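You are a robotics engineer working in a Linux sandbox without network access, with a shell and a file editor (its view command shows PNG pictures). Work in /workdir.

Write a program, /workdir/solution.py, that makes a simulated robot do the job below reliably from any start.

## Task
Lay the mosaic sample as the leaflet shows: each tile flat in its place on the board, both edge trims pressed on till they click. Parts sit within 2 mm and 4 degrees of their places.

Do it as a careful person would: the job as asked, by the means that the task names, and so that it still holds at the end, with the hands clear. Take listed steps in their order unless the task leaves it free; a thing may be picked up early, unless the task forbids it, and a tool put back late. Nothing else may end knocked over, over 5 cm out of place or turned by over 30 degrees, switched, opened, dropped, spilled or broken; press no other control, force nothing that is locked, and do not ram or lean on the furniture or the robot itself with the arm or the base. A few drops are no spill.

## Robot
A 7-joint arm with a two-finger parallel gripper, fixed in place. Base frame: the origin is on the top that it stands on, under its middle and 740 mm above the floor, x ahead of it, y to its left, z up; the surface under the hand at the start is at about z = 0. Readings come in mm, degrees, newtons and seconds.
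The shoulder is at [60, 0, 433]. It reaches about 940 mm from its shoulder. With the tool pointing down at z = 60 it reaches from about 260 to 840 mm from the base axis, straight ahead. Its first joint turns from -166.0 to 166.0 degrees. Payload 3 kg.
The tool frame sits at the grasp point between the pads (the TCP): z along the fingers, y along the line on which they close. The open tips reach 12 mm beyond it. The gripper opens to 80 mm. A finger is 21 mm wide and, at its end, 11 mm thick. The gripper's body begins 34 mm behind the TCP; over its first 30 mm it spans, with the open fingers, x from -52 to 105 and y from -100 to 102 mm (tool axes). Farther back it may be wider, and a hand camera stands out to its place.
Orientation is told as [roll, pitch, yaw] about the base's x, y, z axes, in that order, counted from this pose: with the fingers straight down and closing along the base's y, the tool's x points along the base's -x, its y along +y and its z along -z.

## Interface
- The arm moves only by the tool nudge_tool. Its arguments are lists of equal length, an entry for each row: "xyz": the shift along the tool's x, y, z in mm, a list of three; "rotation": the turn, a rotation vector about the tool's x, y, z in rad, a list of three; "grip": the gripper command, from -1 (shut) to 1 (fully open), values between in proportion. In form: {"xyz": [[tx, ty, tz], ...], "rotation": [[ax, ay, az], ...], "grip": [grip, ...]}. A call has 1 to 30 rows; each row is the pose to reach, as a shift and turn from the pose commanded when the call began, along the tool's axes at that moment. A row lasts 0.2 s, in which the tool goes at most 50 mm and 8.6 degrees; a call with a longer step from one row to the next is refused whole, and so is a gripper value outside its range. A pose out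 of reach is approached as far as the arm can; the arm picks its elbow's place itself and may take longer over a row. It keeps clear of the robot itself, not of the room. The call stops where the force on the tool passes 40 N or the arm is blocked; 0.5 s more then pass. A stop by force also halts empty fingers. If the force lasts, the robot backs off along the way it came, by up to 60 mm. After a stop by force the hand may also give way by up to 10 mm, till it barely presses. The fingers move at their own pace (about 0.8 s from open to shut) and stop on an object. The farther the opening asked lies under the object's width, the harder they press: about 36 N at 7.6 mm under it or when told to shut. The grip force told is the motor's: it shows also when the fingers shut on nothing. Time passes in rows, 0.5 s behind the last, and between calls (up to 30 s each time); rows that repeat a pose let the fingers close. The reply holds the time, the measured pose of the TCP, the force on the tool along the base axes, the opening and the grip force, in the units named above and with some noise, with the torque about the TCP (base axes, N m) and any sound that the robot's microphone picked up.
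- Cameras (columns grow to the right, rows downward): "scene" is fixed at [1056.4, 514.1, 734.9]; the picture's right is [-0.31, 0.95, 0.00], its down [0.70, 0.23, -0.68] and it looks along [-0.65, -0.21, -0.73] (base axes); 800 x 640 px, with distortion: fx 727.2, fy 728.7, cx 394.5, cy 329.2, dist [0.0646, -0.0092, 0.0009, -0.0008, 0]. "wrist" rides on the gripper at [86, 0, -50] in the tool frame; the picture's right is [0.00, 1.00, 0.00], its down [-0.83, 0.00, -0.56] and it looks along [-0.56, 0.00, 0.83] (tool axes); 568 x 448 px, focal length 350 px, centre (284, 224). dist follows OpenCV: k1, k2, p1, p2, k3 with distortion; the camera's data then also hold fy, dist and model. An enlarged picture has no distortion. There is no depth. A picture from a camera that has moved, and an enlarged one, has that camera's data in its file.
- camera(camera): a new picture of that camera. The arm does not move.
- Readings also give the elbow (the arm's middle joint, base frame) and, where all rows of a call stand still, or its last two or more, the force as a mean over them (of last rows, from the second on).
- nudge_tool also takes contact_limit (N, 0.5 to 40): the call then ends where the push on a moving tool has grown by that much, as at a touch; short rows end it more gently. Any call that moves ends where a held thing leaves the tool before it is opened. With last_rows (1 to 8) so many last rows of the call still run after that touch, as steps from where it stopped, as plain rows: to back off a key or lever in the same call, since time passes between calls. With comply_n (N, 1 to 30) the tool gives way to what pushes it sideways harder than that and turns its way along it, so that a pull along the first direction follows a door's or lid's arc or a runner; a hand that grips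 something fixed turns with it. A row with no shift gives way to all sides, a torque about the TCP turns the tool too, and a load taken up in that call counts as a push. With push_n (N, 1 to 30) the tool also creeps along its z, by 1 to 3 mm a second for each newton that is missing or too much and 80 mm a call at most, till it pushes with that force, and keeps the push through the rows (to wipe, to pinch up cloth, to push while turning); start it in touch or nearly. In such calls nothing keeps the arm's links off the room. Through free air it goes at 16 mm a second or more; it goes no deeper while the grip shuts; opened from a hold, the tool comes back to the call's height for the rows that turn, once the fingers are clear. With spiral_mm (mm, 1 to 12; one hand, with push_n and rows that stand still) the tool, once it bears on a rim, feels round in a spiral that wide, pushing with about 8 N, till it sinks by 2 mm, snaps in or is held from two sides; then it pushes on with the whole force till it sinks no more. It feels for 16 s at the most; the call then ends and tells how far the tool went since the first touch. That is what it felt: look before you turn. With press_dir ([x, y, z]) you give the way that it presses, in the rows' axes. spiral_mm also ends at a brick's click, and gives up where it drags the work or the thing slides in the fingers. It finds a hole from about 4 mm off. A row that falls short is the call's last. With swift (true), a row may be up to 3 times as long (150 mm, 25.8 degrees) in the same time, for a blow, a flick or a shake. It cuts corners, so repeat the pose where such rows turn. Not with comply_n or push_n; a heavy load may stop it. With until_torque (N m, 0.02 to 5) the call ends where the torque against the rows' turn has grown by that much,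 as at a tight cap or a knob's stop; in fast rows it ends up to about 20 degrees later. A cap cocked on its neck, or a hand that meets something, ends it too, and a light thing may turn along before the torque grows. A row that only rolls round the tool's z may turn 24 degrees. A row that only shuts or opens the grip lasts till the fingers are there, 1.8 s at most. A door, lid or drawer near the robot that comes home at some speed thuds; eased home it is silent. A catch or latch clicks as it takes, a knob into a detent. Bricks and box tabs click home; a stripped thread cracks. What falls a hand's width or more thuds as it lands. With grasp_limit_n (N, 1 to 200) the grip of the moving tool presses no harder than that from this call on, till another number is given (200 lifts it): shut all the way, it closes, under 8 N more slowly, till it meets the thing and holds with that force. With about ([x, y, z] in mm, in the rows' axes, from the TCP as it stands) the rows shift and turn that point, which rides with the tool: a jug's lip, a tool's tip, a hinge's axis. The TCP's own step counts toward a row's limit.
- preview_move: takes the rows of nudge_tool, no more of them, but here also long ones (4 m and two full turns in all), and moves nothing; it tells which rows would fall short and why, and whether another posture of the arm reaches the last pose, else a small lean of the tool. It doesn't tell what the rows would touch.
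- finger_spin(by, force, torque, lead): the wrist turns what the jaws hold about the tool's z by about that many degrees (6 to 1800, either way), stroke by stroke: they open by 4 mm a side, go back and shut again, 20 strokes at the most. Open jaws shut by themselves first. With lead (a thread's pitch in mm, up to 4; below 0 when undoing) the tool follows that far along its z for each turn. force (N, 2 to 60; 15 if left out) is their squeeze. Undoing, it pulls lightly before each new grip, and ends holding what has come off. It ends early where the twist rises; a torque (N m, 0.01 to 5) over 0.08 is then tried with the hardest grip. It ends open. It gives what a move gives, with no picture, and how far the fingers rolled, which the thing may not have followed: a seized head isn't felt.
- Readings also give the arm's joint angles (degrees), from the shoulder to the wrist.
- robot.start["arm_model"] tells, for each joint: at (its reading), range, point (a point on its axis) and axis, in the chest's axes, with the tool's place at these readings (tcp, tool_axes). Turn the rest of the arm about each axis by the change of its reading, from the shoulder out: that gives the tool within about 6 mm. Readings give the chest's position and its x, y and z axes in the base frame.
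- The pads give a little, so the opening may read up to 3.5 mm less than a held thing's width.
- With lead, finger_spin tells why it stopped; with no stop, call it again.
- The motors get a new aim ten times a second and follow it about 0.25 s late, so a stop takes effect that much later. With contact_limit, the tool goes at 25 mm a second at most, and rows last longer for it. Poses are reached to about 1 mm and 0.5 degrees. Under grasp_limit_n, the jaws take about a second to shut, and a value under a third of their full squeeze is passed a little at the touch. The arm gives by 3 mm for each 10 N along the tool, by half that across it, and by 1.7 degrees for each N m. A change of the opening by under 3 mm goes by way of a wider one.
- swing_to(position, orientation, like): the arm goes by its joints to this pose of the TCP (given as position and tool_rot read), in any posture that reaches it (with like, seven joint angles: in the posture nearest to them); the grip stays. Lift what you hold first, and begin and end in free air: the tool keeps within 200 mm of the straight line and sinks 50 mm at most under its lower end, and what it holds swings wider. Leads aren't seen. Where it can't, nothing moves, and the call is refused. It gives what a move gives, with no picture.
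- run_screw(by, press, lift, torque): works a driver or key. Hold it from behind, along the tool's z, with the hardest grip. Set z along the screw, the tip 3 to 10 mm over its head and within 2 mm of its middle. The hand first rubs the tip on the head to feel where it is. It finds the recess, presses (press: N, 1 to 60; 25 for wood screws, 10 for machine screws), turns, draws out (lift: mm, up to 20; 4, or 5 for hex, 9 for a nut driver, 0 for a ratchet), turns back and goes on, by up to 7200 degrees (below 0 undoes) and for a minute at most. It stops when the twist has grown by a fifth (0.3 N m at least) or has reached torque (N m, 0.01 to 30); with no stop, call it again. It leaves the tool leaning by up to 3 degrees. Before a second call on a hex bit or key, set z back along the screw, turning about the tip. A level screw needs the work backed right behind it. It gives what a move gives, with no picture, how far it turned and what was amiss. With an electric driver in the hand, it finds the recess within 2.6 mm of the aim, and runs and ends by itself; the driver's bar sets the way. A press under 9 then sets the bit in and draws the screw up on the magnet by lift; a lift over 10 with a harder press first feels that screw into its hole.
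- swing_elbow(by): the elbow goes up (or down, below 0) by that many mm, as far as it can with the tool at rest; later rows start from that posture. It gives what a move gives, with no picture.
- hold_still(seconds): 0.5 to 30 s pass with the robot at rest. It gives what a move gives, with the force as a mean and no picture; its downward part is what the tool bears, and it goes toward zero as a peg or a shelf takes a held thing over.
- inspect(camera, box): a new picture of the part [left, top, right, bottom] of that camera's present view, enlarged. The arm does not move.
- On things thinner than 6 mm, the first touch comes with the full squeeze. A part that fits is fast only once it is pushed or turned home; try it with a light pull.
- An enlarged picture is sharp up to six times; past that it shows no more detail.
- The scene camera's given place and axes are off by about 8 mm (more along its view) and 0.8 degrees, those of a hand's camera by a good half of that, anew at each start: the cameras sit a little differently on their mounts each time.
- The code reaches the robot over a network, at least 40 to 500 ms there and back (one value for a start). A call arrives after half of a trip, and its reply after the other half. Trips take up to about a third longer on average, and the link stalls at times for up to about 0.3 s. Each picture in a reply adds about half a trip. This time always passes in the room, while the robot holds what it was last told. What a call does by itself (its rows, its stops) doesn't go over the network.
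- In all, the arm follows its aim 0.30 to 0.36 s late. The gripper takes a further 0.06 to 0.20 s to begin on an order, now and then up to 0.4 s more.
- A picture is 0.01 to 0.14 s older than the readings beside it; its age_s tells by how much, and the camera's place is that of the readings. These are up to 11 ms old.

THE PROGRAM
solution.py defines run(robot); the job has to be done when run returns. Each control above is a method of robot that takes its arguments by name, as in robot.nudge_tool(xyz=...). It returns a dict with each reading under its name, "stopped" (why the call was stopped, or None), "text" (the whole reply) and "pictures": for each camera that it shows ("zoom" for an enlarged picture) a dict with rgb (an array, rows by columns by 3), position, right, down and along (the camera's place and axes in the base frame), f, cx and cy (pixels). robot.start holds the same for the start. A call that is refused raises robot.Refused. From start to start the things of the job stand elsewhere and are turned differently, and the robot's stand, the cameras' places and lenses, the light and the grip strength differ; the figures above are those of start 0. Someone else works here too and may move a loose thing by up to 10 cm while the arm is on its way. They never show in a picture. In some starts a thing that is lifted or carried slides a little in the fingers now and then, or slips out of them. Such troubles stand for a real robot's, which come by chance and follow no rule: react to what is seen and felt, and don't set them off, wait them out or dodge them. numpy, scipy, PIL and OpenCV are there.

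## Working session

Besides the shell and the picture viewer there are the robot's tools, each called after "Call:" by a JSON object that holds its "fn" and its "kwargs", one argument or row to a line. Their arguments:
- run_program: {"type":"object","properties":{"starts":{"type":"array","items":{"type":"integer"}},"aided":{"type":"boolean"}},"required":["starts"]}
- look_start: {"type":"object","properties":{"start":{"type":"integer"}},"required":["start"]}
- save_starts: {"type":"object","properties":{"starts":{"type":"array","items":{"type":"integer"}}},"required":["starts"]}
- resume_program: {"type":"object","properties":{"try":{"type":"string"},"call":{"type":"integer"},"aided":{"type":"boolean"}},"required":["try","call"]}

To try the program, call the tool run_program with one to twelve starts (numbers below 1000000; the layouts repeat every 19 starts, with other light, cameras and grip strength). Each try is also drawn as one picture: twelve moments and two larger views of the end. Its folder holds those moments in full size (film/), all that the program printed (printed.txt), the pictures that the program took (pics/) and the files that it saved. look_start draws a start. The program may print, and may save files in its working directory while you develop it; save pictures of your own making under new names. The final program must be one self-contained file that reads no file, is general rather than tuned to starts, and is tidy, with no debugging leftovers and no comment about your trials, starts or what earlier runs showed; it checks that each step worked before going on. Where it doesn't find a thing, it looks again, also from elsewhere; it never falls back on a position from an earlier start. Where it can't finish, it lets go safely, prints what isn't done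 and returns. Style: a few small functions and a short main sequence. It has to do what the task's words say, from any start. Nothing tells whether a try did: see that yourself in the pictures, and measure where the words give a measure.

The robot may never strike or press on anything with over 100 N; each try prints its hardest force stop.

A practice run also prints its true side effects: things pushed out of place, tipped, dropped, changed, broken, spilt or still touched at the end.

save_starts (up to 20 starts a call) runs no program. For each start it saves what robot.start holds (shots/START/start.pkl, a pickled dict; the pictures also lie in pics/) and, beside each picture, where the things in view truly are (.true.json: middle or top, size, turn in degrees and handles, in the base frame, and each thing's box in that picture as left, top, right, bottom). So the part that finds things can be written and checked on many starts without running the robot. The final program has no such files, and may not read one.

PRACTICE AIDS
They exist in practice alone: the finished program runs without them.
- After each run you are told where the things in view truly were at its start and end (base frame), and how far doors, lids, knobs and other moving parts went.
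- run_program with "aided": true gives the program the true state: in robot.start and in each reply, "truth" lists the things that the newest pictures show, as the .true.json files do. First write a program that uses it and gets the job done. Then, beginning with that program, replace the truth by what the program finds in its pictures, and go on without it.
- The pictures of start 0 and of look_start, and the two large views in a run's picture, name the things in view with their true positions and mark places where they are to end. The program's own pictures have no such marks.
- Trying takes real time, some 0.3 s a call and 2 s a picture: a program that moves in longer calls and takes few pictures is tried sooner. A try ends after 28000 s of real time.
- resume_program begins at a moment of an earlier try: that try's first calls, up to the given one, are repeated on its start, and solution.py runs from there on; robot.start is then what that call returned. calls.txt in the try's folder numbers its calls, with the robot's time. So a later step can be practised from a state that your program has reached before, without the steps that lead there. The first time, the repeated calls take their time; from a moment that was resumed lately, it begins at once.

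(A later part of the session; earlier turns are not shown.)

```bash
    least = min(6, bench.gap(body, part) - 1)
    for distance, heading in itertools.product((30, 50, 75, 100, 135, 170), yaws_near(azimuth(body[0]), 15)):
        shift = distance * frame(yaw=heading)[:3, 0]
        if is_handy(bench, part, frame(*shift) @ part.pose):
            swept = np.concatenate([body + k * shift for k in np.linspace(0, 1, distance // 8)])
            if bench.gap(swept, part) > least and bench.room(swept) > min(8, bench.room(body) - 1):
                yield np.r_[shift, 0, 0]


def pressing_spots(bench, part):
    """Spots in which the shut fingertips bear on a part's top, best first."""
    half = np.array(part.size[:2]) / 2
    options = []
    for lean in (0, -12, -20, -26, 15, 25, 35):
        inset = np.minimum(half, -2 if lean == 0 else 4)
        for point in lattice(inset - half, half - inset, max(10, half[0] / 6)):
            contact = apply(part.pose, (*point, 0))
            for yaw in azimuth(contact) + np.arange(ROLL_RANGE[0], ROLL_RANGE[1], 15):
                cost = abs(lean) / 12 + 2 * np.linalg.norm(point / (half + 5)) + abs(yaw - bench.arm.spot[3]) / 400
                options.append((cost, contact, yaw, lean))
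    for _, contact, yaw, lean in sorted(options, key=lambda option: option[0]):
        spot = make_spot(contact - apply(frame(yaw=yaw, lean=lean), (10.5 * np.sign(lean), 0, -TIP)), yaw, lean)
        if fits(bench, part, spot):
            yield spot


def fits(bench, part, spot):
    """Whether the shut hand has room at a low spot, touching nothing but the given part."""
    hand = apply(frame(*spot), HAND)
    return (in_reach(spot) and hand[:, 2].min() > 7 and bench.room(hand) > 4
            and min(bench.gap(hand, part) - 4, bench.gap(apply(frame(*spot), fingers(0)), part)) > 1)


def drag(bench, part):
    """Slide a part that cannot be gripped to a better place, under the shut fingertips."""
    arm, options = bench.arm, list(itertools.islice(shifts(bench, part), 16))
    arm.opening = 0
    for start in itertools.islice(pressing_spots(bench, part), 30):
        slides = (line(start, start + shift, 5) for shift in options)
        slide = next((path for path in slides if all(fits(bench, part, spot) for spot in path[::-3])), None)
        if slide is not None and bench.go(at_height(start, start[2] + 20), start, *slide):
            drag.dbg = start, slide[-1] - start
            if arm.lower(start[2] - 4, 2) and arm.spot[2] < start[2] + 4:
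                arm.move(arm.spot - (0, 0, 2.5, 0, 0))
                arm.move(arm.spot + slide[-1] - start, 5)
                part.pose = frame(*(slide[-1] - start)[:3]) @ part.pose
            arm.rise(start[2] + 20)
            return True
    return False


def measure_hold(bench):
    """See how far along the fingers the gripped part sits. False if it does not sit squarely."""
    part = bench.held
    view = bench.look(box=None if part.size == TRIM else [142, 224, 426, 448])
    view.clear[2:-2, 2:-2] = 1
    view.camera = bench.mount @ bench.camera_error["wrist"]
    spread = np.r_[abs(bench.in_hand[0, :3]) * 9, 0, 0, 0]
    pose, score = search_pose([(view, edge_field(view, 2.0))], part.size, bench.in_hand, spread, 120)
    shift = pose[0, 3] - bench.in_hand[0, 3]
    bench.in_hand[0, 3] += shift if part.size == TRIM or abs(shift) > 1.5 else shift / 2
    measure_hold.dbg = shift, score
    return score > 0.3


def pick(bench, part, grasp):
    """Grip the part below the hand and lift it. True if it sits squarely in the fingers."""
    arm, flat, square = bench.arm, part.lies_flat(part.pose), False
    arm.grip(grasp.opening)
    if not arm.lower(grasp.spot[2], 4) or not flat:
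        if flat:
            arm.settle(grasp.spot, (0.6, 0.8, 0.4))
        arm.grip(0, grasp_limit_n=SQUEEZE)
        if abs(arm.width + 0.8 - grasp.width) < (2 if flat else 4):
            x, _, z, yaw, _, _ = unframe(inverse(arm.hand) @ part.pose)
            bench.held, bench.in_hand = part, frame(x, 0, z, 90 * round(yaw / 90))
            square = flat and measure_hold(bench)
    if bench.held is None:
        arm.grip(grasp.opening)
        part.misses += 1
        part.dropped = not flat or part.misses % 3 == 0
    arm.rise(CARRY if square else CARRY + 20)
    return square


def still_held(bench):
    """False if the hand is empty. A part that has slipped out is expected somewhere below it."""
    if bench.held is not None and bench.arm.width < 8:
        x, y, _, yaw, _, _ = unframe(bench.arm.hand @ bench.in_hand)
        bench.held.pose, bench.held.dropped = frame(x, y, bench.held.size[2], yaw), True
        bench.held = None
    return bench.held is not None


def let_go(bench, pose, spare):
    bench.arm.grip(bench.arm.width + spare)
    bench.held.pose, bench.held = pose, None


def set_down(bench):
    """Lay the held part on the nearest free patch of the table."""
    part, arm = bench.held, bench.arm
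    start, (x, y, _, yaw, _, _) = arm.spot, unframe(arm.hand @ bench.in_hand)
    for clearance in (25, 12):
        for shift in sorted(lattice((-400, -400, 0), (400, 400, 0), 20), key=np.linalg.norm):
            pose = frame(*shift) @ frame(x, y, part.size[2], yaw)
            if is_handy(bench, part, pose) and bench.gap(part.body(pose), part) > clearance:
                spot = make_spot(start[:3] + shift, start[3])
                arrived = bench.go(spot, at_height(spot, TIP + 2))
                if arrived:
                    arm.lower(TIP + 2, 4)
                if still_held(bench) and arrived:
                    let_go(bench, pose, 12)
                if bench.held is None:
                    arm.rise(CARRY)
                    return
    raise Trouble(f"there is no room to put the {part} down")


def fetch(bench, part):
    """One try at getting a part into the hand. True if it sits there squarely."""
    if part.dropped:
        find_dropped(bench, part)
        if part.pose is not None and np.linalg.norm((bench.board @ part.place - part.pose)[:3, 3]) < 3:
            if press_home(bench, part):
                return False
    if not survey(bench, [part]):
        raise Trouble(f"the {part} is nowhere to be seen")
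    if part.lies_flat(part.pose) and not sight(bench, part):
        return False
    options = grasps(bench, part, part.pose)
    for grasp in options[part.misses // 2:] + options[:part.misses // 2]:
        bench.arm.opening = grasp.opening
        if bench.go(at_height(grasp.spot, grasp.spot[2] + 24), grasp.spot):
            return pick(bench, part, grasp)
    if not drag(bench, part):
        bench.arm.raise_elbow()
    return False


# ---------------------------------------------------------------- laying

def laying_spots(bench, part, in_hand):
    """The hand's spots that bring a part over its place, those that face the board's middle first."""
    options = []
    for turn in range(0, 360, 90 if part.size[0] == part.size[1] else 180):
        hand = bench.board @ part.place @ frame(yaw=turn) @ inverse(in_hand)
        spot = make_spot(at_height(hand[:3, 3], CARRY), unframe(hand)[3])
        if in_reach(spot) and bench.hand_room(at_height(spot, RELEASE)) > 7:
            options.append((abs(spot[3] - bench.arm.spot[3]) / 4 + apply(inverse(hand), bench.middle)[0], spot))
    return [spot for _, spot in sorted(options, key=lambda option: option[0])]


def board_in_place(bench):
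    """Check the board from where the hand is; if it has moved, find it anew and return False."""
    pose, errors, share = fit_level(bench.hide_parts(bench.look()), bench.board, board_edges, (4, 2, 1.2), signed=True)
    moved = abs(unframe(inverse(bench.board) @ pose)[[0, 1, 3]])
    board_in_place.dbg = moved, errors, share
    if share > 0.6 and (moved < 0.8 + 2 * errors).all():
        return True
    if not measure_board(bench, 0.1):
        bench.board = None
        find_fixtures(bench)
        if not measure_board(bench, 0.1):
            raise Trouble("the board cannot be made out clearly")
    keep_record(bench)
    return False


def feel_height(arm, point, force):
    """Press the shut fingertips down on a point; returns how far above it they meet something."""
    spot = np.r_[point[:2], point[2] + TIP, arm.spot[3:]]
    arm.move(at_height(spot, arm.spot[2]))
    arm.lower(spot[2] - 4 - 0.3 * force, force, 1.5)
    height = arm.hand[2, 3] - spot[2]
    arm.rise(spot[2] + max(height, 0) + 8)
    return height


def press_home(bench, part):
    """Press on a part at its place, a trim till it clicks, and feel whether it lies at its proper height."""
    arm, pose = bench.arm, bench.board @ part.place
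    arm.opening = 0
    arm.rise(CARRY - 6)
    if not go_to_one(bench, [make_spot(at_height(pose[:3, 3], CARRY - 6), yaw) for yaw in yaws_near(arm.spot[3], 90)]):
        return False
    arm.grip(0)
    if part.size == TRIM:
        heights = [feel_height(arm, apply(pose, (x, 0, 0)), 20) for x in (0, -STUD_X, STUD_X)]
        part.laid = max(heights[1:]) < 0.9 and min(heights) > -1.5
    else:
        heights = [feel_height(arm, pose[:3, 3], 4)]
        part.laid = abs(heights[0]) < 0.8
    press_home.dbg = heights, arm.sounds
    arm.sounds = ""
    part.pose, part.dropped = pose, not part.laid
    arm.rise(CARRY)
    return part.laid


def carry(bench, part):
    """Bring the held part over its place; returns the hand's spot there, or None."""
    for _ in range(3):
        for spot in laying_spots(bench, part, bench.in_hand):
            arrived = bench.go(spot, at_height(spot, RELEASE))
            if not still_held(bench):
                return None
            if arrived:
                if board_in_place(bench):
                    return spot
                break
        if not still_held(bench):
            return None
    return None


def place(bench, part):
    """Lower the held part to its place, let it drop in and press it home."""
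    arm, spot = bench.arm, carry(bench, part)
    if spot is None:
        return
    arm.settle(spot, (1.5, 1.5, 1.5), 0.25 if part.size == TRIM else 0.5)
    if part.size == TRIM:
        arm.lower(RELEASE + 4, 4)
        arm.settle(at_height(spot, max(RELEASE + 4, arm.spot[2])), (0.4, 0.35, 0.5))
        arm.lower(RELEASE - 0.3, 4, 1)
    else:
        arm.lower(RELEASE + 1, 4)
        arm.settle(at_height(spot, max(RELEASE, arm.spot[2] - 1)), (0.35, 0.35, 0.4))
    let_go(bench, bench.board @ part.place, 7)
    arm.rise(CARRY - 6)
    press_home(bench, part)


def lay(bench, part):
    """Lay one part, starting over whenever a step has not worked."""
    for _ in range(12):
        if fetch(bench, part):
            place(bench, part)
        if still_held(bench):
            set_down(bench)
        if part.laid:
            keep_record(bench)
            return
    raise Trouble(f"the {part} could not be laid")


def run(robot):
    bench = Bench(robot)
    try:
        get_ready(bench)
        for part in bench.parts:
            lay(bench, part)
    except (Trouble, robot.Refused) as trouble:
        print("Stopped:", trouble)
    bench.arm.rise(150)
    print("not laid:", [str(part) for part in bench.parts if not part.laid])
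E
cat > overlay.py <<'E'


# ======== development overlay
import pickle, time, traceback, sys, functools
np.set_printoptions(precision=2, suppress=True, linewidth=200)
LOG, STACK, G = [], [], {}
def _fmt(v):
    if isinstance(v, Part): return str(v)
    if isinstance(v, Bench) or isinstance(v, Arm) or isinstance(v, View): return ''
    if isinstance(v, Grasp): return f'G{v.spot.round(1)} o{v.opening}'
    if isinstance(v, np.ndarray): return str(unframe(v).round(1)) if v.shape == (4, 4) else str(v.round(2))
    if isinstance(v, (tuple, list)): return '(' + ' '.join(_fmt(a) for a in v) + ')'
    if isinstance(v, (float, np.floating)): return '%.2f' % v
    if callable(v): return ''
    return str(v)
def say(*a):
    G['out'].write('%4d %5.0f %s%s\n' % (G['n'], G['bench'].arm.reply['t'], ' ' * len(STACK), ' '.join(_fmt(x) for x in a))); G['out'].flush()
def _trace(f, show=True):
    @functools.wraps(f)
    def w(*a, **k):
        STACK.append(f.__name__); w.dbg = None; t = time.process_time()
        try: r = f(*a, **k)
        finally: STACK.pop()
        if show is True or (show and show(r)): say(f.__name__, *[x for x in a if not isinstance(x, list)][:2 if f.__name__ == 'go' else 9], '->', r, '' if w.dbg is None else w.dbg, '[%.1f]' % (time.process_time() - t) if time.process_time() - t > 4 else '')
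        return r
    return w
for _n in TRACE:
    if _n.lstrip('-') in globals(): globals()[_n.lstrip('-')] = _trace(globals()[_n.lstrip('-')], _n[0] != '-')
Bench.go = _trace(Bench.go, lambda r: not r)
Arm.settle = _trace(Arm.settle, lambda r: not r)
_look = Bench.look
def look(self, camera='wrist', box=None):
    v = _look(self, camera, box)
    LOG.append(dict(n=G['n'], tag='/'.join(STACK), cam=camera, view=v, hand=self.arm.hand, width=self.arm.width, truth=G.get('truth'), board=self.board, leaflet=self.leaflet, mount=self.mount, err=self.camera_error['wrist'],
        held=None if self.held is None else self.parts.index(self.held), in_hand=None if self.in_hand is None else self.in_hand.copy(), part=G.get('part'), parts=[(p.pose, p.laid) for p in self.parts]))
    return v
Bench.look = look
_note = Bench.note_parts
def note(self, view, *a):
    r = _note(self, view, *a)
    if 'sight' not in STACK: say('noted', len(r), 'missing', [p for p in self.parts if not p.laid and p.pose is None])
    return r
Bench.note_parts = note
_lay = lay
def lay(bench, part):
    G['part'] = bench.parts.index(part); say('=====', G['part'], part, part.pose); n = G['n']
    try: _lay(bench, part)
    except Trouble as t:
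        say('TROUBLE', t); print('TROUBLE', t)
        if bench.held is not None: raise
lay.__wrapped__ = _lay
_let_go = let_go
def let_go(bench, pose, spare):
    if HOLD_PICS and 'place' in STACK:
        STACK.append('held'); bench.look(box=None if bench.held.size == TRIM else [142, 224, 426, 448]); STACK.pop()
    _let_go(bench, pose, spare)
_init = Bench.__init__
def init(self, robot): _init(self, robot); G['bench'] = self
Bench.__init__ = init
class Spy:
    def __init__(s, r): s.r = r; s.start = r.start; s.Refused = r.Refused
    def __getattr__(s, name):
        def call(**k):
            r = getattr(s.r, name)(**k); G['n'] += 1
            if name == 'swing_elbow': say('elbow', r['joint angles'])
            if name == 'inspect': G['truth'] = r.get('truth')
            if name == 'preview_move' and r.get('would fall short'): say('preview', r['would fall short'][:110])
            if name == 'nudge_tool':
                if r.get('heard') and not 'press_home' in STACK: say('heard', r['heard'], '/'.join(STACK), r['position'])
                if r['stopped'] and not ('feel_height' in STACK and 'asked' in r['stopped']): say('STOP', '/'.join(STACK), r['stopped'].split(': ')[-1].split(';')[0][:40], r['position'], r['contact_force'], r['gripper_width'])
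                G['calls'].append((G['n'], '/'.join(STACK), {a: r[a] for a in ('t', 'position', 'tool_rot', 'contact_force', 'moment', 'gripper_width', 'joint angles')}))
            return r
        return call
_run = run
def run(robot):
    G.update(n=0, out=open('trace.txt', 'w'), calls=[]); t = time.time()
    try: _run(Spy(robot))
    except Exception: print(traceback.format_exc()[-700:]); say(traceback.format_exc())
    for l in LOG:
        v = l.pop('view'); l.update(png=cv2.imencode('.png', v.rgb.astype('u1'))[1], clear=cv2.imencode('.png', v.clear.astype('u1'))[1], f=v.focal, c=v.centre, camera=v.camera,
            sightings=[(s.size, s.pose, s.tint, s.score) for s in getattr(v, 'sightings', [])])
    pickle.dump((LOG, G['calls']), open('log.pkl', 'wb')); print('calls', G['n'], 'pics', len(LOG), 'real %.0f cpu %.0f' % (time.time() - t, time.process_time()))
HOLD_PICS = True
E
echo "find_fixtures measure_board measure_leaflet -survey sight drag pick measure_hold board_in_place -feel_height -place -carry press_home set_down find_dropped fit_freely change_on_board -keep_record" > trace.lst
cat > t10.py <<'E'
from lib import *
from t6 import true_parts
import time,sys
ORDER=[1,0,3,2,5,4,7,6,9,8,10,11]
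class Fake:
    def __init__(s,k): s.start=pickle.load(open(f'/workdir/shots/{k}/start.pkl','rb'))
def fake_bench(s):
    b=Bench(Fake(s)); T=truth(s); b.board=true_board(T); b.leaflet=true_leaflet(T)
    if b.leaflet is None:
        v=start_view(s,'scene'); b.leaflet=b.board@inverse(find_pattern(v,BOARD_PATTERN))@find_pattern(v,LEAFLET_PATTERN)
    P=true_parts(T); assert len(P)==12,(s,len(P))
    for p,k in zip(b.parts,ORDER): assert P[k][0]==p.size; p.pose=P[k][1]
    tiles = [part.body(margin=10) for part in b.parts if part.size != TRIM]
    b.table = Delaunay(np.concatenate([*tiles, b.board_points(), b.leaflet_points(), [(0, 0, 0)]])[:, :2])
    return b
if __name__=='__main__':
  for s in map(int,sys.argv[1:]) if sys.argv[1:] else range(19):
    b=fake_bench(s)
    for i,p in enumerate(b.parts):
        g=grasps(b,p,p.pose)
        if not g:
            t=time.time(); sh=list(itertools.islice(shifts(b,p),16)); res='NONE'
            for k,start in enumerate(itertools.islice(pressing_spots(b,p),30)):
                slide=next((path for path in (line(start,start+x,5) for x in sh) if all(fits(b,p,q) for q in path[::-3])),None)
                if slide is not None: res='k%d at %s rel %.0f lean %.0f shift %s'%(k,apply(inverse(p.pose),start[:3])[:2].round(),start[3]-azimuth(start),start[4],(slide[-1]-start)[:2].round()); break
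            print(s,i,p,p.pose[:2,3].round(),'r%.0f'%radius(p.pose[:3,3]),'shifts',len(sh),res,'%.1fs'%(time.time()-t))
        p.laid=True; p.pose=b.board@p.place
E
python3 build.py; python3 t10.py; python3 t8.py scene | cut -c1-90
```

```text
1423 lines
0 9 teal small tile [570. 632.] r812 shifts 14 k0 at [ 4. -1.] rel 15 lean -26 shift [-32. -68.] 2.9s
0 10 gold edge trim [407. 533.] r636 shifts 16 k0 at [7. 0.] rel 60 lean 0 shift [ 72. -22.] 1.7s
1 6 blue small tile [342.  -5.] r282 shifts 6 k0 at [-5.  4.] rel 75 lean 0 shift [ 35. -36.] 7.1s
2 1 blue large tile [ 846. -112.] r794 shifts 2 k0 at [1. 5.] rel 15 lean -12 shift [-50. 126.] 8.6s
2 5 grey long tile [ 808. -258.] r791 shifts 2 k0 at [-8. -6.] rel 165 lean 15 shift [-47.  17.] 6.2s
3 3 black small tile [691. 468.] r786 shifts 16 k0 at [8. 2.] rel -0 lean -12 shift [-20. -46.] 3.6s
3 9 teal small tile [675. 519.] r805 shifts 16 k0 at [ 2. -5.] rel -0 lean -20 shift [-27. -70.] 1.8s
3 11 gold edge trim [346. 447.] r531 shifts 16 k0 at [-7. -0.] rel -60 lean 0 shift [29. -8.] 1.2s
4 1 blue large tile [ 786. -360.] r810 shifts 13 k0 at [1. 2.] rel 0 lean -20 shift [-73.  18.] 4.0s
4 6 blue small tile [ 175. -170.] r205 shifts 11 k0 at [-4. -4.] rel 150 lean 0 shift [-10. -74.] 2.5s
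4 10 gold edge trim [630. -97.] r578 shifts 7 k0 at [7. 0.] rel 45 lean 0 shift [ 13. -27.] 2.4s
5 2 teal long tile [ 124. -163.] r175 shifts 5 k0 at [-26.   4.] rel 150 lean 0 shift [ 34. -94.] 2.7s
5 6 blue small tile [  53. -231.] r231 shifts 6 k0 at [-5.  4.] rel 90 lean 0 shift [ 35. -36.] 0.8s
5 7 black long tile [ -23. -197.] r214 shifts 1 k0 at [0. 5.] rel 180 lean 0 shift [162. -51.] 0.3s
6 5 grey long tile [229.  26.] r171 shifts 3 k0 at [0. 4.] rel 150 lean 0 shift [100.   6.] 1.9s
6 10 gold edge trim [171. 173.] r206 shifts 2 k0 at [94.  0.] rel 30 lean 0 shift [127.  46.] 1.5s
7 0 white long tile [185. 176.] r216 shifts 16 k0 at [-26.   4.] rel 120 lean 0 shift [45. 60.] 3.0s
7 8 blue long tile [638. 529.] r784 shifts 16 k0 at [-2.  5.] rel -30 lean -12 shift [-14. -48.] 1.9s
8 0 white long tile [176. 157.] r195 shifts 1 k2 at [-3.  6.] rel -45 lean 35 shift [100.  -6.] 7.6s
8 7 black long tile [234. 217.] r278 shifts 16 k0 at [ 0. -4.] rel -75 lean 0 shift [29. -7.] 3.3s
9 3 black small tile [695. 524.] r823 shifts 8 k0 at [ 2. -0.] rel 165 lean 35 shift [-99. -15.] 4.4s
9 9 teal small tile [701. 430.] r772 shifts 16 k0 at [6. 5.] rel -30 lean -12 shift [-25. -17.] 1.2s
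10 3 black small tile [264. 569.] r604 shifts 16 k0 at [ 4. -4.] rel -75 lean 0 shift [ 28. -11.] 2.7s
10 5 grey long tile [582. 621.] r811 shifts 0 NONE 8.3s
10 8 blue long tile [626. 553.] r791 shifts 0 NONE 5.4s
10 9 teal small tile [495. 651.] r783 shifts 13 k0 at [-6.  4.] rel -15 lean -12 shift [ -2. -50.] 9.3s
10 11 gold edge trim [376. 663.] r734 shifts 16 k0 at [-7.  0.] rel -60 lean 0 shift [29. -6.] 0.9s
11 0 white long tile [212. -70.] r167 shifts 7 k0 at [-0. -4.] rel 180 lean 0 shift [ 83. -56.] 1.9s
11 3 black small tile [ 804. -297.] r801 shifts 10 k0 at [ 6. -0.] rel 15 lean -20 shift [-74.  -9.] 6.9s
11 5 grey long tile [ 838. -151.] r793 shifts 15 k0 at [-5.  0.] rel 15 lean -12 shift [-49.  11.] 3.9s
11 8 blue long tile [ 784. -243.] r764 shifts 16 k0 at [ 9. -4.] rel 15 lean 0 shift [-29.  -6.] 1.3s
11 11 gold edge trim [505. -32.] r446 shifts 16 k0 at [7. 0.] rel 45 lean 0 shift [  7. -29.] 0.8s
12 3 black small tile [484. -73.] r430 shifts 14 k0 at [-4.  4.] rel 90 lean 0 shift [29. -6.] 9.9s
12 8 blue long tile [ 838. -300.] r834 shifts 14 k0 at [17. -2.] rel 0 lean -26 shift [-99.  11.] 3.0s
13 0 white long tile [749. 359.] r777 shifts 16 k0 at [ 5. -8.] rel -30 lean -12 shift [-17. -47.] 2.6s
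13 5 grey long tile [ 53. 276.] r276 shifts 13 k0 at [0. 4.] rel 165 lean 0 shift [-3. 30.] 2.0s
13 11 gold edge trim [381. 104.] r337 shifts 16 k0 at [7. 0.] rel -90 lean 0 shift [54. 52.] 2.0s
14 9 teal small tile [ 416. -697.] r783 shifts 16 k0 at [-7. -4.] rel 30 lean -12 shift [-42.  27.] 1.2s
14 10 gold edge trim [ 101. -221.] r225 shifts 16 k0 at [ 7. -0.] rel 30 lean 0 shift [ -9. -49.] 1.4s
15 5 grey long tile [233. 154.] r232 shifts 16 k0 at [0. 5.] rel 105 lean 0 shift [22. 21.] 1.0s
15 11 gold edge trim [456.  51.] r399 shifts 16 k0 at [7. 0.] rel -90 lean 0 shift [30. 69.] 1.3s
16 0 white long tile [222. -13.] r163 shifts 0 NONE 3.1s
16 2 teal long tile [179. 125.] r173 shifts 1 k1 at [-27.  -4.] rel 135 lean 0 shift [135.  -2.] 4.2s
16 7 black long tile [247. 225.] r293 shifts 16 k0 at [ 0. -5.] rel -60 lean 0 shift [30.  2.] 1.1s
17 9 teal small tile [ 847. -128.] r797 shifts 16 k0 at [3. 5.] rel 15 lean -20 shift [-70. -26.] 1.5s
18 6 blue small tile [157. -47.] r108 shifts 1 NONE 1.3s
18 7 black long tile [204.  23.] r146 shifts 7 k0 at [0. 5.] rel 165 lean 0 shift [129.  41.] 2.2s
18 8 blue long tile [850.  62.] r792 shifts 15 k0 at [-5.  2.] rel -0 lean -12 shift [-50.  -4.] 2.6s
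0 1.3s 2 [('0.98 ', 3), ('0.87 ', 4), ('0.60 ', 314), ('0.58*', 226)]
1 0.9s 2 [('1.10 ', 1), ('0.84 ', 1), ('0.58*', 211), ('0.51 ', 554)]
2 1.6s 2 [('0.75 ', 5), ('0.64 ', 355), ('0.59*', 122), ('0.58 ', 547)]
3 1.3s 2 [('1.07 ', 1), ('1.06 ', 0), ('0.56*', 404), ('0.54*', 178)]
4 1.2s 2 [('0.90 ', 1), ('0.79 ', 0), ('0.63*', 408), ('0.63 ', 430)]
5 1.5s 2 [('1.06 ', 4), ('1.06 ', 9), ('0.53 ', 461), ('0.41 ', 471)]
6 1.2s 2 [('1.05 ', 3), ('0.58*', 708), ('0.54 ', 412), ('0.40*', 375)]
7 1.2s 2 [('0.99 ', 2), ('0.99 ', 4), ('0.61 ', 315), ('0.51*', 577)]
8 2.0s 2 [('0.96 ', 2), ('0.90 ', 2), ('0.57 ', 379), ('0.53*', 541)]
9 1.2s 2 [('1.02 ', 1), ('0.99 ', 1), ('0.58 ', 648), ('0.57*', 168)]
10 1.2s 2 [('0.90 ', 3), ('0.74 ', 2), ('0.67*', 229), ('0.61 ', 395)]
11 1.0s 2 [('1.06 ', 0), ('1.04 ', 0), ('0.58*', 548), ('0.45*', 171)]
12 1.6s 2 [('0.91 ', 5), ('0.68 ', 0), ('0.48 ', 647), ('0.42 ', 507)]
13 1.2s 2 [('0.94 ', 4), ('0.93 ', 3), ('0.58*', 439), ('0.56 ', 363)]
14 1.4s 2 [('1.07 ', 1), ('0.95 ', 3), ('0.56 ', 150), ('0.55*', 346)]
15 0.9s 2 [('1.12 ', 1), ('1.10 ', 1), ('0.65 ', 184), ('0.33 ', 202)]
16 1.1s 2 [('1.06 ', 4), ('1.01 ', 0), ('0.71*', 386), ('0.54 ', 198)]
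17 1.0s 2 [('1.06 ', 2), ('0.98 ', 3), ('0.58 ', 481), ('0.56*', 443)]
18 1.2s 2 [('1.03 ', 1), ('0.97 ', 2), ('0.59 ', 494), ('0.56 ', 325)]
```

```bash
cd /workdir/dev; wc -l src/*.py; cat src/10_kit.py src/20_geo.py src/30_view.py
```

```text
   45 src/10_kit.py
   59 src/20_geo.py
   50 src/30_view.py
   60 src/40_pattern.py
  104 src/50_edges.py
   41 src/55_outline.py
  131 src/60_parts.py
  147 src/70_arm.py
  174 src/80_bench.py
  223 src/85_look.py
  305 src/90_job.py
 1339 total
"""Lay the mosaic sample: ten tiles into their pockets, then both edge trims onto their studs.

Lengths are in mm and angles in degrees. A frame is a 4 x 4 matrix. The hand's frame sits at the
grasp point with z up, y along the closing line and x pointing away from the hand camera.
"""
import itertools
from dataclasses import dataclass

import cv2
import numpy as np
from scipy.ndimage import gaussian_filter1d, map_coordinates
from scipy.optimize import least_squares, linear_sum_assignment, minimize
from scipy.spatial import Delaunay
from scipy.spatial.transform import Rotation

# ---------------------------------------------------------------- the kit

LARGE, LONG, SMALL, TRIM = (49, 49, 10), (49, 23, 10), (23, 23, 10), (184, 14, 11)
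TILES = [LARGE, LONG, SMALL]
NAMES = {LARGE: "large tile", LONG: "long tile", SMALL: "small tile", TRIM: "edge trim"}

# The leaflet's steps in their order: colour, size and (x, y, yaw) from the middle of the grid.
STEPS = [
    ("white", LONG, (-65, -26, 0)), ("blue", LARGE, (-65, 13, 0)),
    ("teal", LONG, (-26, -13, 90)), ("black", SMALL, (-26, 26, 0)),
    ("white", LARGE, (13, -13, 0)), ("grey", LONG, (13, 26, 0)),
    ("blue", SMALL, (52, -26, 0)), ("black", LONG, (52, 13, 90)),
    ("blue", LONG, (78, -13, 90)), ("teal", SMALL, (78, 26, 0)),
    ("gold", TRIM, (0, -47.5, 0)), ("gold", TRIM, (0, 47.5, 0)),
]

# Log brightness, red and blue tint of each colour, against the wood of the table.
COLOURS = {"blue": (-0.33, -0.9, 0.58), "teal": (0.02, -0.9, 0.2), "white": (0.25, -0.13, 0.2),
           "grey": (-0.03, -0.18, 0.23), "black": (-1.0, -0.25, 0.27), "gold": (-0.14, 0.03, -0.32)}

BOARD_TOP = 16.0
BOARD_SIZE, BOARD_MIDDLE = (228, 124, BOARD_TOP), np.array([-12, 0.65, BOARD_TOP])
LABEL = ((-121, -54), (-101, 54))
RIBS = [((-91, -39), (91, -39)), ((-91, 39), (91, 39)), ((-91, -13), (-39, -13)),
        ((-39, 13), (39, 13)), ((39, -13), (65, -13)), ((65, 13), (91, 13))]
RIBS += [((x, -39), (x, 39)) for x in (-91, -39, -13, 39, 65, 91)]
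GRID_SIZE, STUD_SIZE, STUD_X, STUD_Y = (184, 80, 4.2), (7, 7, 6), 65, 47.5

# The leaflet's frame sits in the middle of its lower edge, with y pointing behind it.
SHEET_WIDTH, SHEET_LENGTH, SHEET_LEAN, LEAFLET_DEPTH = 420, 297, 28, 193


# ---------------------------------------------------------------- geometry

def frames(rows):
    """Many frames at once, from rows of x, y, z, yaw, lean and roll."""
    out = np.tile(np.eye(4), (len(rows), 1, 1))
    out[:, :3, :3] = Rotation.from_euler("ZYX", rows[:, 3:], degrees=True).as_matrix()
    out[:, :3, 3] = rows[:, :3]
    return out


def frame(x=0.0, y=0.0, z=0.0, yaw=0.0, lean=0.0, roll=0.0):
    return frames(np.array([[x, y, z, yaw, lean, roll]]))[0]


def unframe(pose):
    """The x, y, z, yaw, lean and roll of a frame."""
    return np.r_[pose[:3, 3], Rotation.from_matrix(pose[:3, :3]).as_euler("ZYX", degrees=True)]


def apply(pose, points):
    return np.asarray(points, float) @ pose[:3, :3].T + pose[:3, 3]


def inverse(pose):
    return np.linalg.inv(pose)


def wrap(angle, period=360):
    return (angle + period / 2) % period - period / 2


def lattice(low, high, step=1e9):
    """Points that fill a box, at most a step apart; by default only its corners."""
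    axes = [np.linspace(a, b, int(np.ceil((b - a) / step)) + 1) for a, b in zip(low, high)]
    return np.stack(np.meshgrid(*axes, indexing="ij"), -1).reshape(-1, len(axes))


def bounds(size, margin=0.0):
    """The box of a part in its own frame, which sits in the middle of its top face."""
    x, y, z = size
    return np.array([-x / 2, -y / 2, -z]) - margin, np.array([x / 2, y / 2, 0]) + margin


def box_distance(points, low, high):
    outside = np.maximum(np.subtract(low, points), np.subtract(points, high))
    return np.linalg.norm(outside.clip(0), axis=-1) + outside.max(-1).clip(max=0)


def on_sheet(points):
    """Points given along and up the leaflet's face, in the leaflet's frame."""
    along, up = np.asarray(points, float).T
    lean = np.radians(SHEET_LEAN)
    return np.c_[along, up * np.sin(lean), 2 + up * np.cos(lean)]


def ramp(value, zero, one):
    return np.clip((value - zero) / (one - zero), 0, 1)


# ---------------------------------------------------------------- pictures

def camera_frame(picture):
    out = np.eye(4)
    axes = np.array([picture["right"], picture["down"], picture["along"]], float).T
    out[:3, :3] = Rotation.from_matrix(axes).as_matrix()
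    out[:3, 3] = picture["position"]
    return out


class View:
    """An undistorted picture, its camera's frame and a mask of the pixels worth looking at."""

    def __init__(self, picture, camera):
        self.rgb = np.ascontiguousarray(picture["rgb"], np.float32)
        self.focal, self.centre = picture["f"], np.array([picture["cx"], picture["cy"]]) - 0.5
        self.camera = camera
        self.clear = np.zeros(self.rgb.shape[:2], np.float32)
        self.clear[3:-3, 3:-3] = 1

    def project(self, points, camera=None):
        local = apply(inverse(self.camera if camera is None else camera), points)
        return local[..., :2] / local[..., 2:].clip(1) * self.focal + self.centre

    def point_at(self, pixel, height):
        ray = self.camera[:3, :3] @ np.r_[(pixel - self.centre) / self.focal, 1]
        return self.camera[:3, 3] + ray * (height - self.camera[2, 3]) / min(ray[2], -1e-3)

    def hide(self, points, mask=None):
        """Strike the outline of a convex body from the mask."""
        points = points[apply(inverse(self.camera), points)[:, 2] > 8]
        if len(points) > 2:
            outline = cv2.convexHull(self.project(points).round().astype(np.int32))
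            cv2.fillConvexPoly(self.clear if mask is None else mask, outline, 0)


def sample(image, pixels):
    """The image's values at an array of pixels; zero outside it."""
    flat = np.asarray(pixels, np.float32).reshape(-1, 2)
    rows = np.r_[flat, np.zeros((-len(flat) % 1024, 2), np.float32)].reshape(-1, 1024, 2)
    values = cv2.remap(image, rows, None, cv2.INTER_LINEAR).reshape(-1, *image.shape[2:])
    return values[:len(flat)].reshape(*np.shape(pixels)[:-1], *image.shape[2:])


def tints(rgb):
    """Log brightness, and how much redder and bluer than green the pixels are."""
    red, green, blue = np.moveaxis(np.log(rgb + 8), -1, 0)
    return np.stack([green, red - green, blue - green], -1)
```

```bash
cd /workdir/dev; cat src/70_arm.py src/80_bench.py
```

```text
# ---------------------------------------------------------------- the arm
# A spot is an array (x, y, z, yaw, lean) of the hand; its yaw counts on past half a turn.

TOOL_AXES = np.diag([-1.0, 1.0, -1.0, 1.0])
SHOULDER = np.array([60.0, 0.0, 433.0])
TIP = 12.0                   # the fingertips reach this far beyond the grasp point
CARRY = 58.0                 # the hand's height on its way over the table
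ROLL_RANGE = (-105, 200)     # the hand's yaw, counted from the arm's direction
STAND = [((-190, -130, 70), (150, 215, 100)), ((-110, -110, 0), (110, 110, 70)),
         ((-110, -95, 100), (135, 95, 520)), ((-190, 125, 100), (-105, 215, 900))]
HAND = np.concatenate([lattice(*box, 16) for box in (
    ((-33, -103, 34), (33, 103, 110)), ((-106, -26, 36), (-33, 26, 100)), ((33, -26, 34), (52, 26, 100)),
    ((-11, -50, 10), (11, 50, 34)))] + [lattice((-60, -60, 110), (60, 60, 290), 40)])


class Trouble(Exception):
    """The job cannot go on."""


def azimuth(point):
    return np.degrees(np.arctan2(point[1] - SHOULDER[1], point[0] - SHOULDER[0]))


def radius(point):
    return np.hypot(point[0] - SHOULDER[0], point[1] - SHOULDER[1])


def make_spot(point, yaw, lean=0.0):
    """The spot at a point, with the yaw that suits the range of the wrist."""
    middle = azimuth(point) + np.mean(ROLL_RANGE)
    return np.array([*point[:3], middle + wrap(yaw - middle), lean])


def at_height(spot, z):
    return np.r_[spot[:2], z, spot[3:]]


def gate(spot, heading):
    """The spot itself or, near the stand, one further out, where the arm is free to rise and turn."""
    step = np.r_[10 * frame(yaw=heading)[:3, 0], 0, 0]
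    return next(spot + k * step for k in itertools.count() if radius(spot + k * step) > 360)


def in_reach(spot):
    back = frame(*spot)[:3, 2]
    outward = frame(yaw=azimuth(spot))[:3, 0]
    outward -= back * (outward @ back)
    wrist = spot[:3] + 207 * back - 88 * outward / np.linalg.norm(outward)
    return (np.linalg.norm(wrist - SHOULDER) < 702 and radius(spot) > 140
            and ROLL_RANGE[0] <= spot[3] - azimuth(spot) <= ROLL_RANGE[1])


def fingers(opening):
    """Points of both fingers with a little room round them, in the hand's frame."""
    x, y, z = lattice((-12, 0, -TIP), (12, 14, 24), 4).T
    finger = np.c_[x, opening / 2 - 1 + y * (1 + (z + TIP) / 40), z]
    return np.r_[finger, finger * (1, -1, 1)]


def line(start, end, step):
    count = int(max(np.linalg.norm(end[:3] - start[:3]) / step, np.linalg.norm(end[3:] - start[3:]) / 7.5)) + 1
    return list(np.linspace(start, end, count + 1)[1:])


def arc(start, end, step):
    """Spots from one to another, swinging round the arm's first joint."""
    first, last = (np.r_[np.radians(azimuth(spot)), radius(spot), spot[2:]] for spot in (start, end))
    path = np.linspace(first, last, int(1.15 * len(line(start, end, step))) + 2)[1:]
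    return [np.r_[SHOULDER[0] + r * np.cos(a), SHOULDER[1] + r * np.sin(a), rest] for a, r, *rest in path]


class Arm:
    def __init__(self, robot):
        self.robot, self.reply, self.opening = robot, robot.start, 80.0
        self.sounds = ""
        self.resync()

    @property
    def hand(self):
        """The hand's frame as last measured."""
        roll, lean, yaw = self.reply["tool_rot"]
        return frame(*self.reply["position"], yaw, lean, roll)

    @property
    def width(self):
        return self.reply["gripper_width"]

    def resync(self):
        self.aim = self.hand
        self.spot = make_spot(self.aim[:3, 3], *unframe(self.aim)[3:5])

    def rows(self, path):
        steps = [TOOL_AXES @ inverse(self.aim) @ frame(*spot) @ TOOL_AXES for spot in path]
        turns = Rotation.from_matrix([step[:3, :3] for step in steps]).as_rotvec()
        for spot, turn in zip(path, turns):
            if abs(spot[3] - self.spot[3]) > 90 and turn[2] * (spot[3] - self.spot[3]) > 0:
                turn *= 1 - 2 * np.pi / np.linalg.norm(turn)
        return {"xyz": [step[:3, 3].tolist() for step in steps], "rotation": turns.tolist(),
                "grip": [self.opening / 40 - 1] * len(path)}

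    def can_follow(self, path):
        thinned = path[::-(len(path) // 30 + 1)][::-1]
        return not self.robot.preview_move(**self.rows(thinned)).get("would fall short")

    def follow(self, path, **options):
        """Go through the spots; False if something stopped the hand."""
        for first in range(0, len(path), 22):
            piece = path[first:first + 22]
            self.reply = self.robot.nudge_tool(**self.rows(piece), **options)
            self.sounds += str(self.reply.get("heard", ""))
            self.spot, self.aim = piece[-1], frame(*piece[-1])
            if self.reply["stopped"] or np.linalg.norm(self.hand[:3, 3] - self.spot[:3]) > 8:
                self.resync()
                return False
        return True

    def raise_elbow(self):
        self.reply = self.robot.swing_elbow(by=200)

    def move(self, spot, step=30, **options):
        return self.follow(line(self.spot, spot, step) + [spot], **options)

    def rise(self, z):
        return self.move(at_height(self.spot, max(z, self.spot[2])), 15)

    def lower(self, z, force, step=3):
        """Go down to a height; True if the hand met something first."""
        return not self.follow(line(self.spot, at_height(self.spot, z), step), contact_limit=force)

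    def grip(self, opening, **options):
        self.opening = min(opening, 80)
        self.follow([self.spot] * 3, **options)

    def settle(self, spot, within, turn=180.0):
        """Ease to a spot again and again, till the readings lie within the given error of it."""
        self.move(spot, 3)
        for attempt in range(40):
            error = unframe(inverse(frame(*spot)) @ self.hand)
            slack = 1 + attempt / 40
            askew = abs(error[3]) > turn * slack
            if (abs(error[:3]) < np.multiply(within, slack)).all() and not askew:
                return True
            self.aim = self.aim @ frame(*0.15 * error)
            self.follow([spot + (0, 0, 0.5, (-1) ** attempt * 2 * askew, 0)] * (1 + 2 * askew) + [spot])
        return False


# ---------------------------------------------------------------- what the robot knows of the bench

@dataclass(eq=False)
class Part:
    colour: str
    size: tuple
    place: np.ndarray            # its frame when laid, in the board's frame
    pose: np.ndarray = None      # where it lies, if known
    laid: bool = False
    dropped: bool = False        # it may lie anyhow, and its pose is only a guess
    misses: int = 0              # grips that failed on it

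    def __str__(self):
        return f"{self.colour} {NAMES[self.size]}"

    def body(self, pose=None, margin=0.0):
        return apply(self.pose if pose is None else pose, lattice(*bounds(self.size, margin), 8))

    def lies_flat(self, pose):
        return abs(self.body(pose)[:, 2].max() - self.size[2]) < 3


class Bench:
    """The board, the leaflet and the parts, kept up to date from the cameras."""

    def __init__(self, robot):
        self.robot, self.arm = robot, Arm(robot)
        self.parts = [Part(colour, size, frame(x, y, BOARD_TOP + size[2], yaw))
                      for colour, size, (x, y, yaw) in STEPS]
        self.board = self.leaflet = None
        self.held = self.in_hand = None
        self.camera_error = {"wrist": np.eye(4), "scene": np.eye(4)}
        self.mount = inverse(self.arm.hand) @ camera_frame(robot.start["pictures"]["wrist"])
        self.table = None            # a patch known to be table top
        self.record = None           # a spot, and the view of the board from there after the last step
        self.searched = []           # places where a close look did not find the part expected
        self.surveys = 0

    # ---- room

    @property
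    def middle(self):
        return apply(self.board, BOARD_MIDDLE)

    def board_points(self, margin=0.0):
        return apply(self.board, BOARD_MIDDLE + lattice(*bounds(BOARD_SIZE, margin), 40))

    def leaflet_points(self):
        face = on_sheet(lattice((-SHEET_WIDTH / 2 - 6, -8), (SHEET_WIDTH / 2 + 6, SHEET_LENGTH + 6), 40))
        return apply(self.leaflet, np.r_[face, lattice((-215, 0, 0), (215, LEAFLET_DEPTH + 5, 0), 40)])

    def over_table(self, points):
        return (self.table.find_simplex(np.reshape(points, (len(points), -1))[:, :2]) >= 0).all()

    def room(self, points):
        """How far some points stay from the leaflet, the wall behind it and the robot's stand."""
        gaps = [box_distance(points, *box).min() + 5 for box in STAND]
        if self.leaflet is not None:
            x, y, z = apply(inverse(self.leaflet), points).T
            lean = np.radians(SHEET_LEAN)
            outside = [z * np.sin(lean) - y * np.cos(lean), abs(x) - SHEET_WIDTH / 2, z - SHEET_LENGTH * np.cos(lean) - 3]
            gaps += [np.max(outside, 0).min() - 4, LEAFLET_DEPTH + 30 - y.max()]
        return min(gaps)

    def hand_room(self, spot):
        points = HAND if self.held is None else np.r_[HAND, self.held.body(self.in_hand)]
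        return self.room(apply(frame(*spot), points))

    def gap(self, points, but):
        """How far some points stay from the board and from all parts but one."""
        things = [(part.pose, part.size) for part in self.parts if part.pose is not None and part is not but]
        things.append((self.board @ frame(*BOARD_MIDDLE), BOARD_SIZE))
        things.append((self.board @ frame(z=BOARD_TOP + GRID_SIZE[2]), GRID_SIZE))
        things += [(self.board @ frame(x, y, BOARD_TOP + STUD_SIZE[2]), STUD_SIZE)
                   for x in (-STUD_X, STUD_X) for y in (-STUD_Y, STUD_Y)]
        return min(box_distance(apply(inverse(pose), points), *bounds(size)).min() for pose, size in things)

    # ---- moving about

    def ways(self, start, goal):
        """Lists of stops between two spots, low and direct ones first."""
        lowest = max(start[2], goal[2], CARRY)
        for z in [lowest] + [z for z in (130, 220, 330) if z > lowest]:
            if z < 140:
                yield [at_height(start, z), at_height(goal, z)]
            for towards in ([] if self.board is None else [self.middle]) + [None]:
                first, last = (gate(at_height(spot, max(spot[2], CARRY)),
                                    azimuth(spot if towards is None else towards - spot[:3] + SHOULDER))
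                               for spot in (start, goal))
                for turning in [None, first, last] if towards is None else [None, first, last, towards]:
                    turn = [] if turning is None else [np.r_[turning[:2], z, spot[3], 0] for spot in (start, goal)]
                    yield [at_height(start, first[2]), first, at_height(first, z), *turn,
                           at_height(last, z), last, at_height(goal, last[2])]

    def routes(self, goal):
        """Free paths to a spot. Those that carry a part past the table's edge come last."""
        start, known, risky = self.arm.spot, [], []
        least = min(15, self.hand_room(start) - 1, self.hand_room(goal) - 1)
        for stops, shape in itertools.product(self.ways(start, goal), (line, arc)):
            legs = [(a, b) for a, b in itertools.pairwise([start, *stops, goal]) if abs(b - a).max() > 0.5]
            path = np.array([spot for leg in legs for spot in shape(*leg, 38)] + [goal])
            if any(old.shape == path.shape and abs(old - path).max() < 20 for old in known):
                continue
            known.append(path)
            if all(in_reach(spot) and self.hand_room(spot) > least for spot in path if abs(spot - start)[:2].max() > 1):
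                if self.held is None or self.over_table(path):
                    yield list(path)
                else:
                    risky.append(list(path))
        yield from risky

    def go(self, goal, *onward):
        """Move to a spot, provided that the arm can get there and then on to the further spots."""
        for path in itertools.islice(self.routes(goal), 5):
            if self.arm.can_follow(path + list(onward)):
                return self.arm.follow(path + [goal])
        return False

    # ---- looking

    def look(self, camera="wrist", box=None):
        """A new view, with the robot itself masked out."""
        height, width = self.robot.start["pictures"][camera]["rgb"].shape[:2]
        picture = self.robot.inspect(camera=camera, box=box or [0, 0, width, height])["pictures"]["zoom"]
        view = View(picture, camera_frame(picture) @ self.camera_error[camera])
        hand, half = self.arm.hand, self.arm.width / 2
        finger = np.r_[lattice((-13, half - 2, -15), (13, half + 15, -15)), lattice((-15, half - 2, 36), (15, half + 36, 36))]
        for side in (1, -1):
            view.hide(apply(hand, finger * (1, side, 1)))
        for box in STAND:
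            view.hide(lattice(*box, 50))
        if camera == "scene":
            joints = [SHOULDER, self.arm.reply["elbow"], apply(hand, (0, 0, 230))]
            for link in itertools.pairwise(joints):
                view.hide(np.concatenate([lattice(np.subtract(end, 80), np.add(end, 80)) for end in link]))
            view.hide(apply(hand, HAND))
        return view

    def hide_parts(self, view):
        """Mask the laid parts and the held one."""
        for part in self.parts:
            if part.laid:
                view.hide(part.body(margin=2))
        if self.held is not None:
            view.hide(self.held.body(self.arm.hand @ self.in_hand, 4))
        return view

    def note_parts(self, view, middle, span):
        """Bring the loose parts' poses up to date from a view; returns the sighting of each one seen."""
        view.hide(self.leaflet_points())
        view.hide(self.board_points(3))
        self.hide_parts(view)
        sightings = find_tiles(view, middle, span) + find_trims(view, middle, span)
        parts = [part for part in self.parts if not part.laid and part is not self.held]
        costs = np.array([[self.misfit(part, seen) for seen in sightings] + [6.5] * len(parts) for part in parts])
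        matched = {parts[row]: sightings[column] for row, column in zip(*linear_sum_assignment(costs))
                   if column < len(sightings)}
        for part, seen in matched.items():
            part.pose = seen.pose if seen.whole else part.pose
        view.sightings = sightings
        return matched

    def misfit(self, part, seen):
        """How badly a sighting suits a part. Away from the part's last place, only a plain one will do."""
        colour = 1 if part.size == TRIM else np.linalg.norm((seen.tint - COLOURS[part.colour]) / (0.35, 0.2, 0.12))
        moved = 100 if part.pose is None else np.linalg.norm(part.pose[:2, 3] - seen.pose[:2, 3])
        if seen.size == part.size and moved < 25 and seen.score > 0.65:
            return colour + moved / 25
        if seen.size == part.size and moved < 180 and seen.score > (0.65 if part.dropped else 0.8) and seen.whole:
            doubt = sum(np.linalg.norm(point - seen.pose[:2, 3]) < 25 for point in self.searched)
            return colour + 2 + 5 * (1 - seen.score) + 2 * doubt
        return 100.0
```

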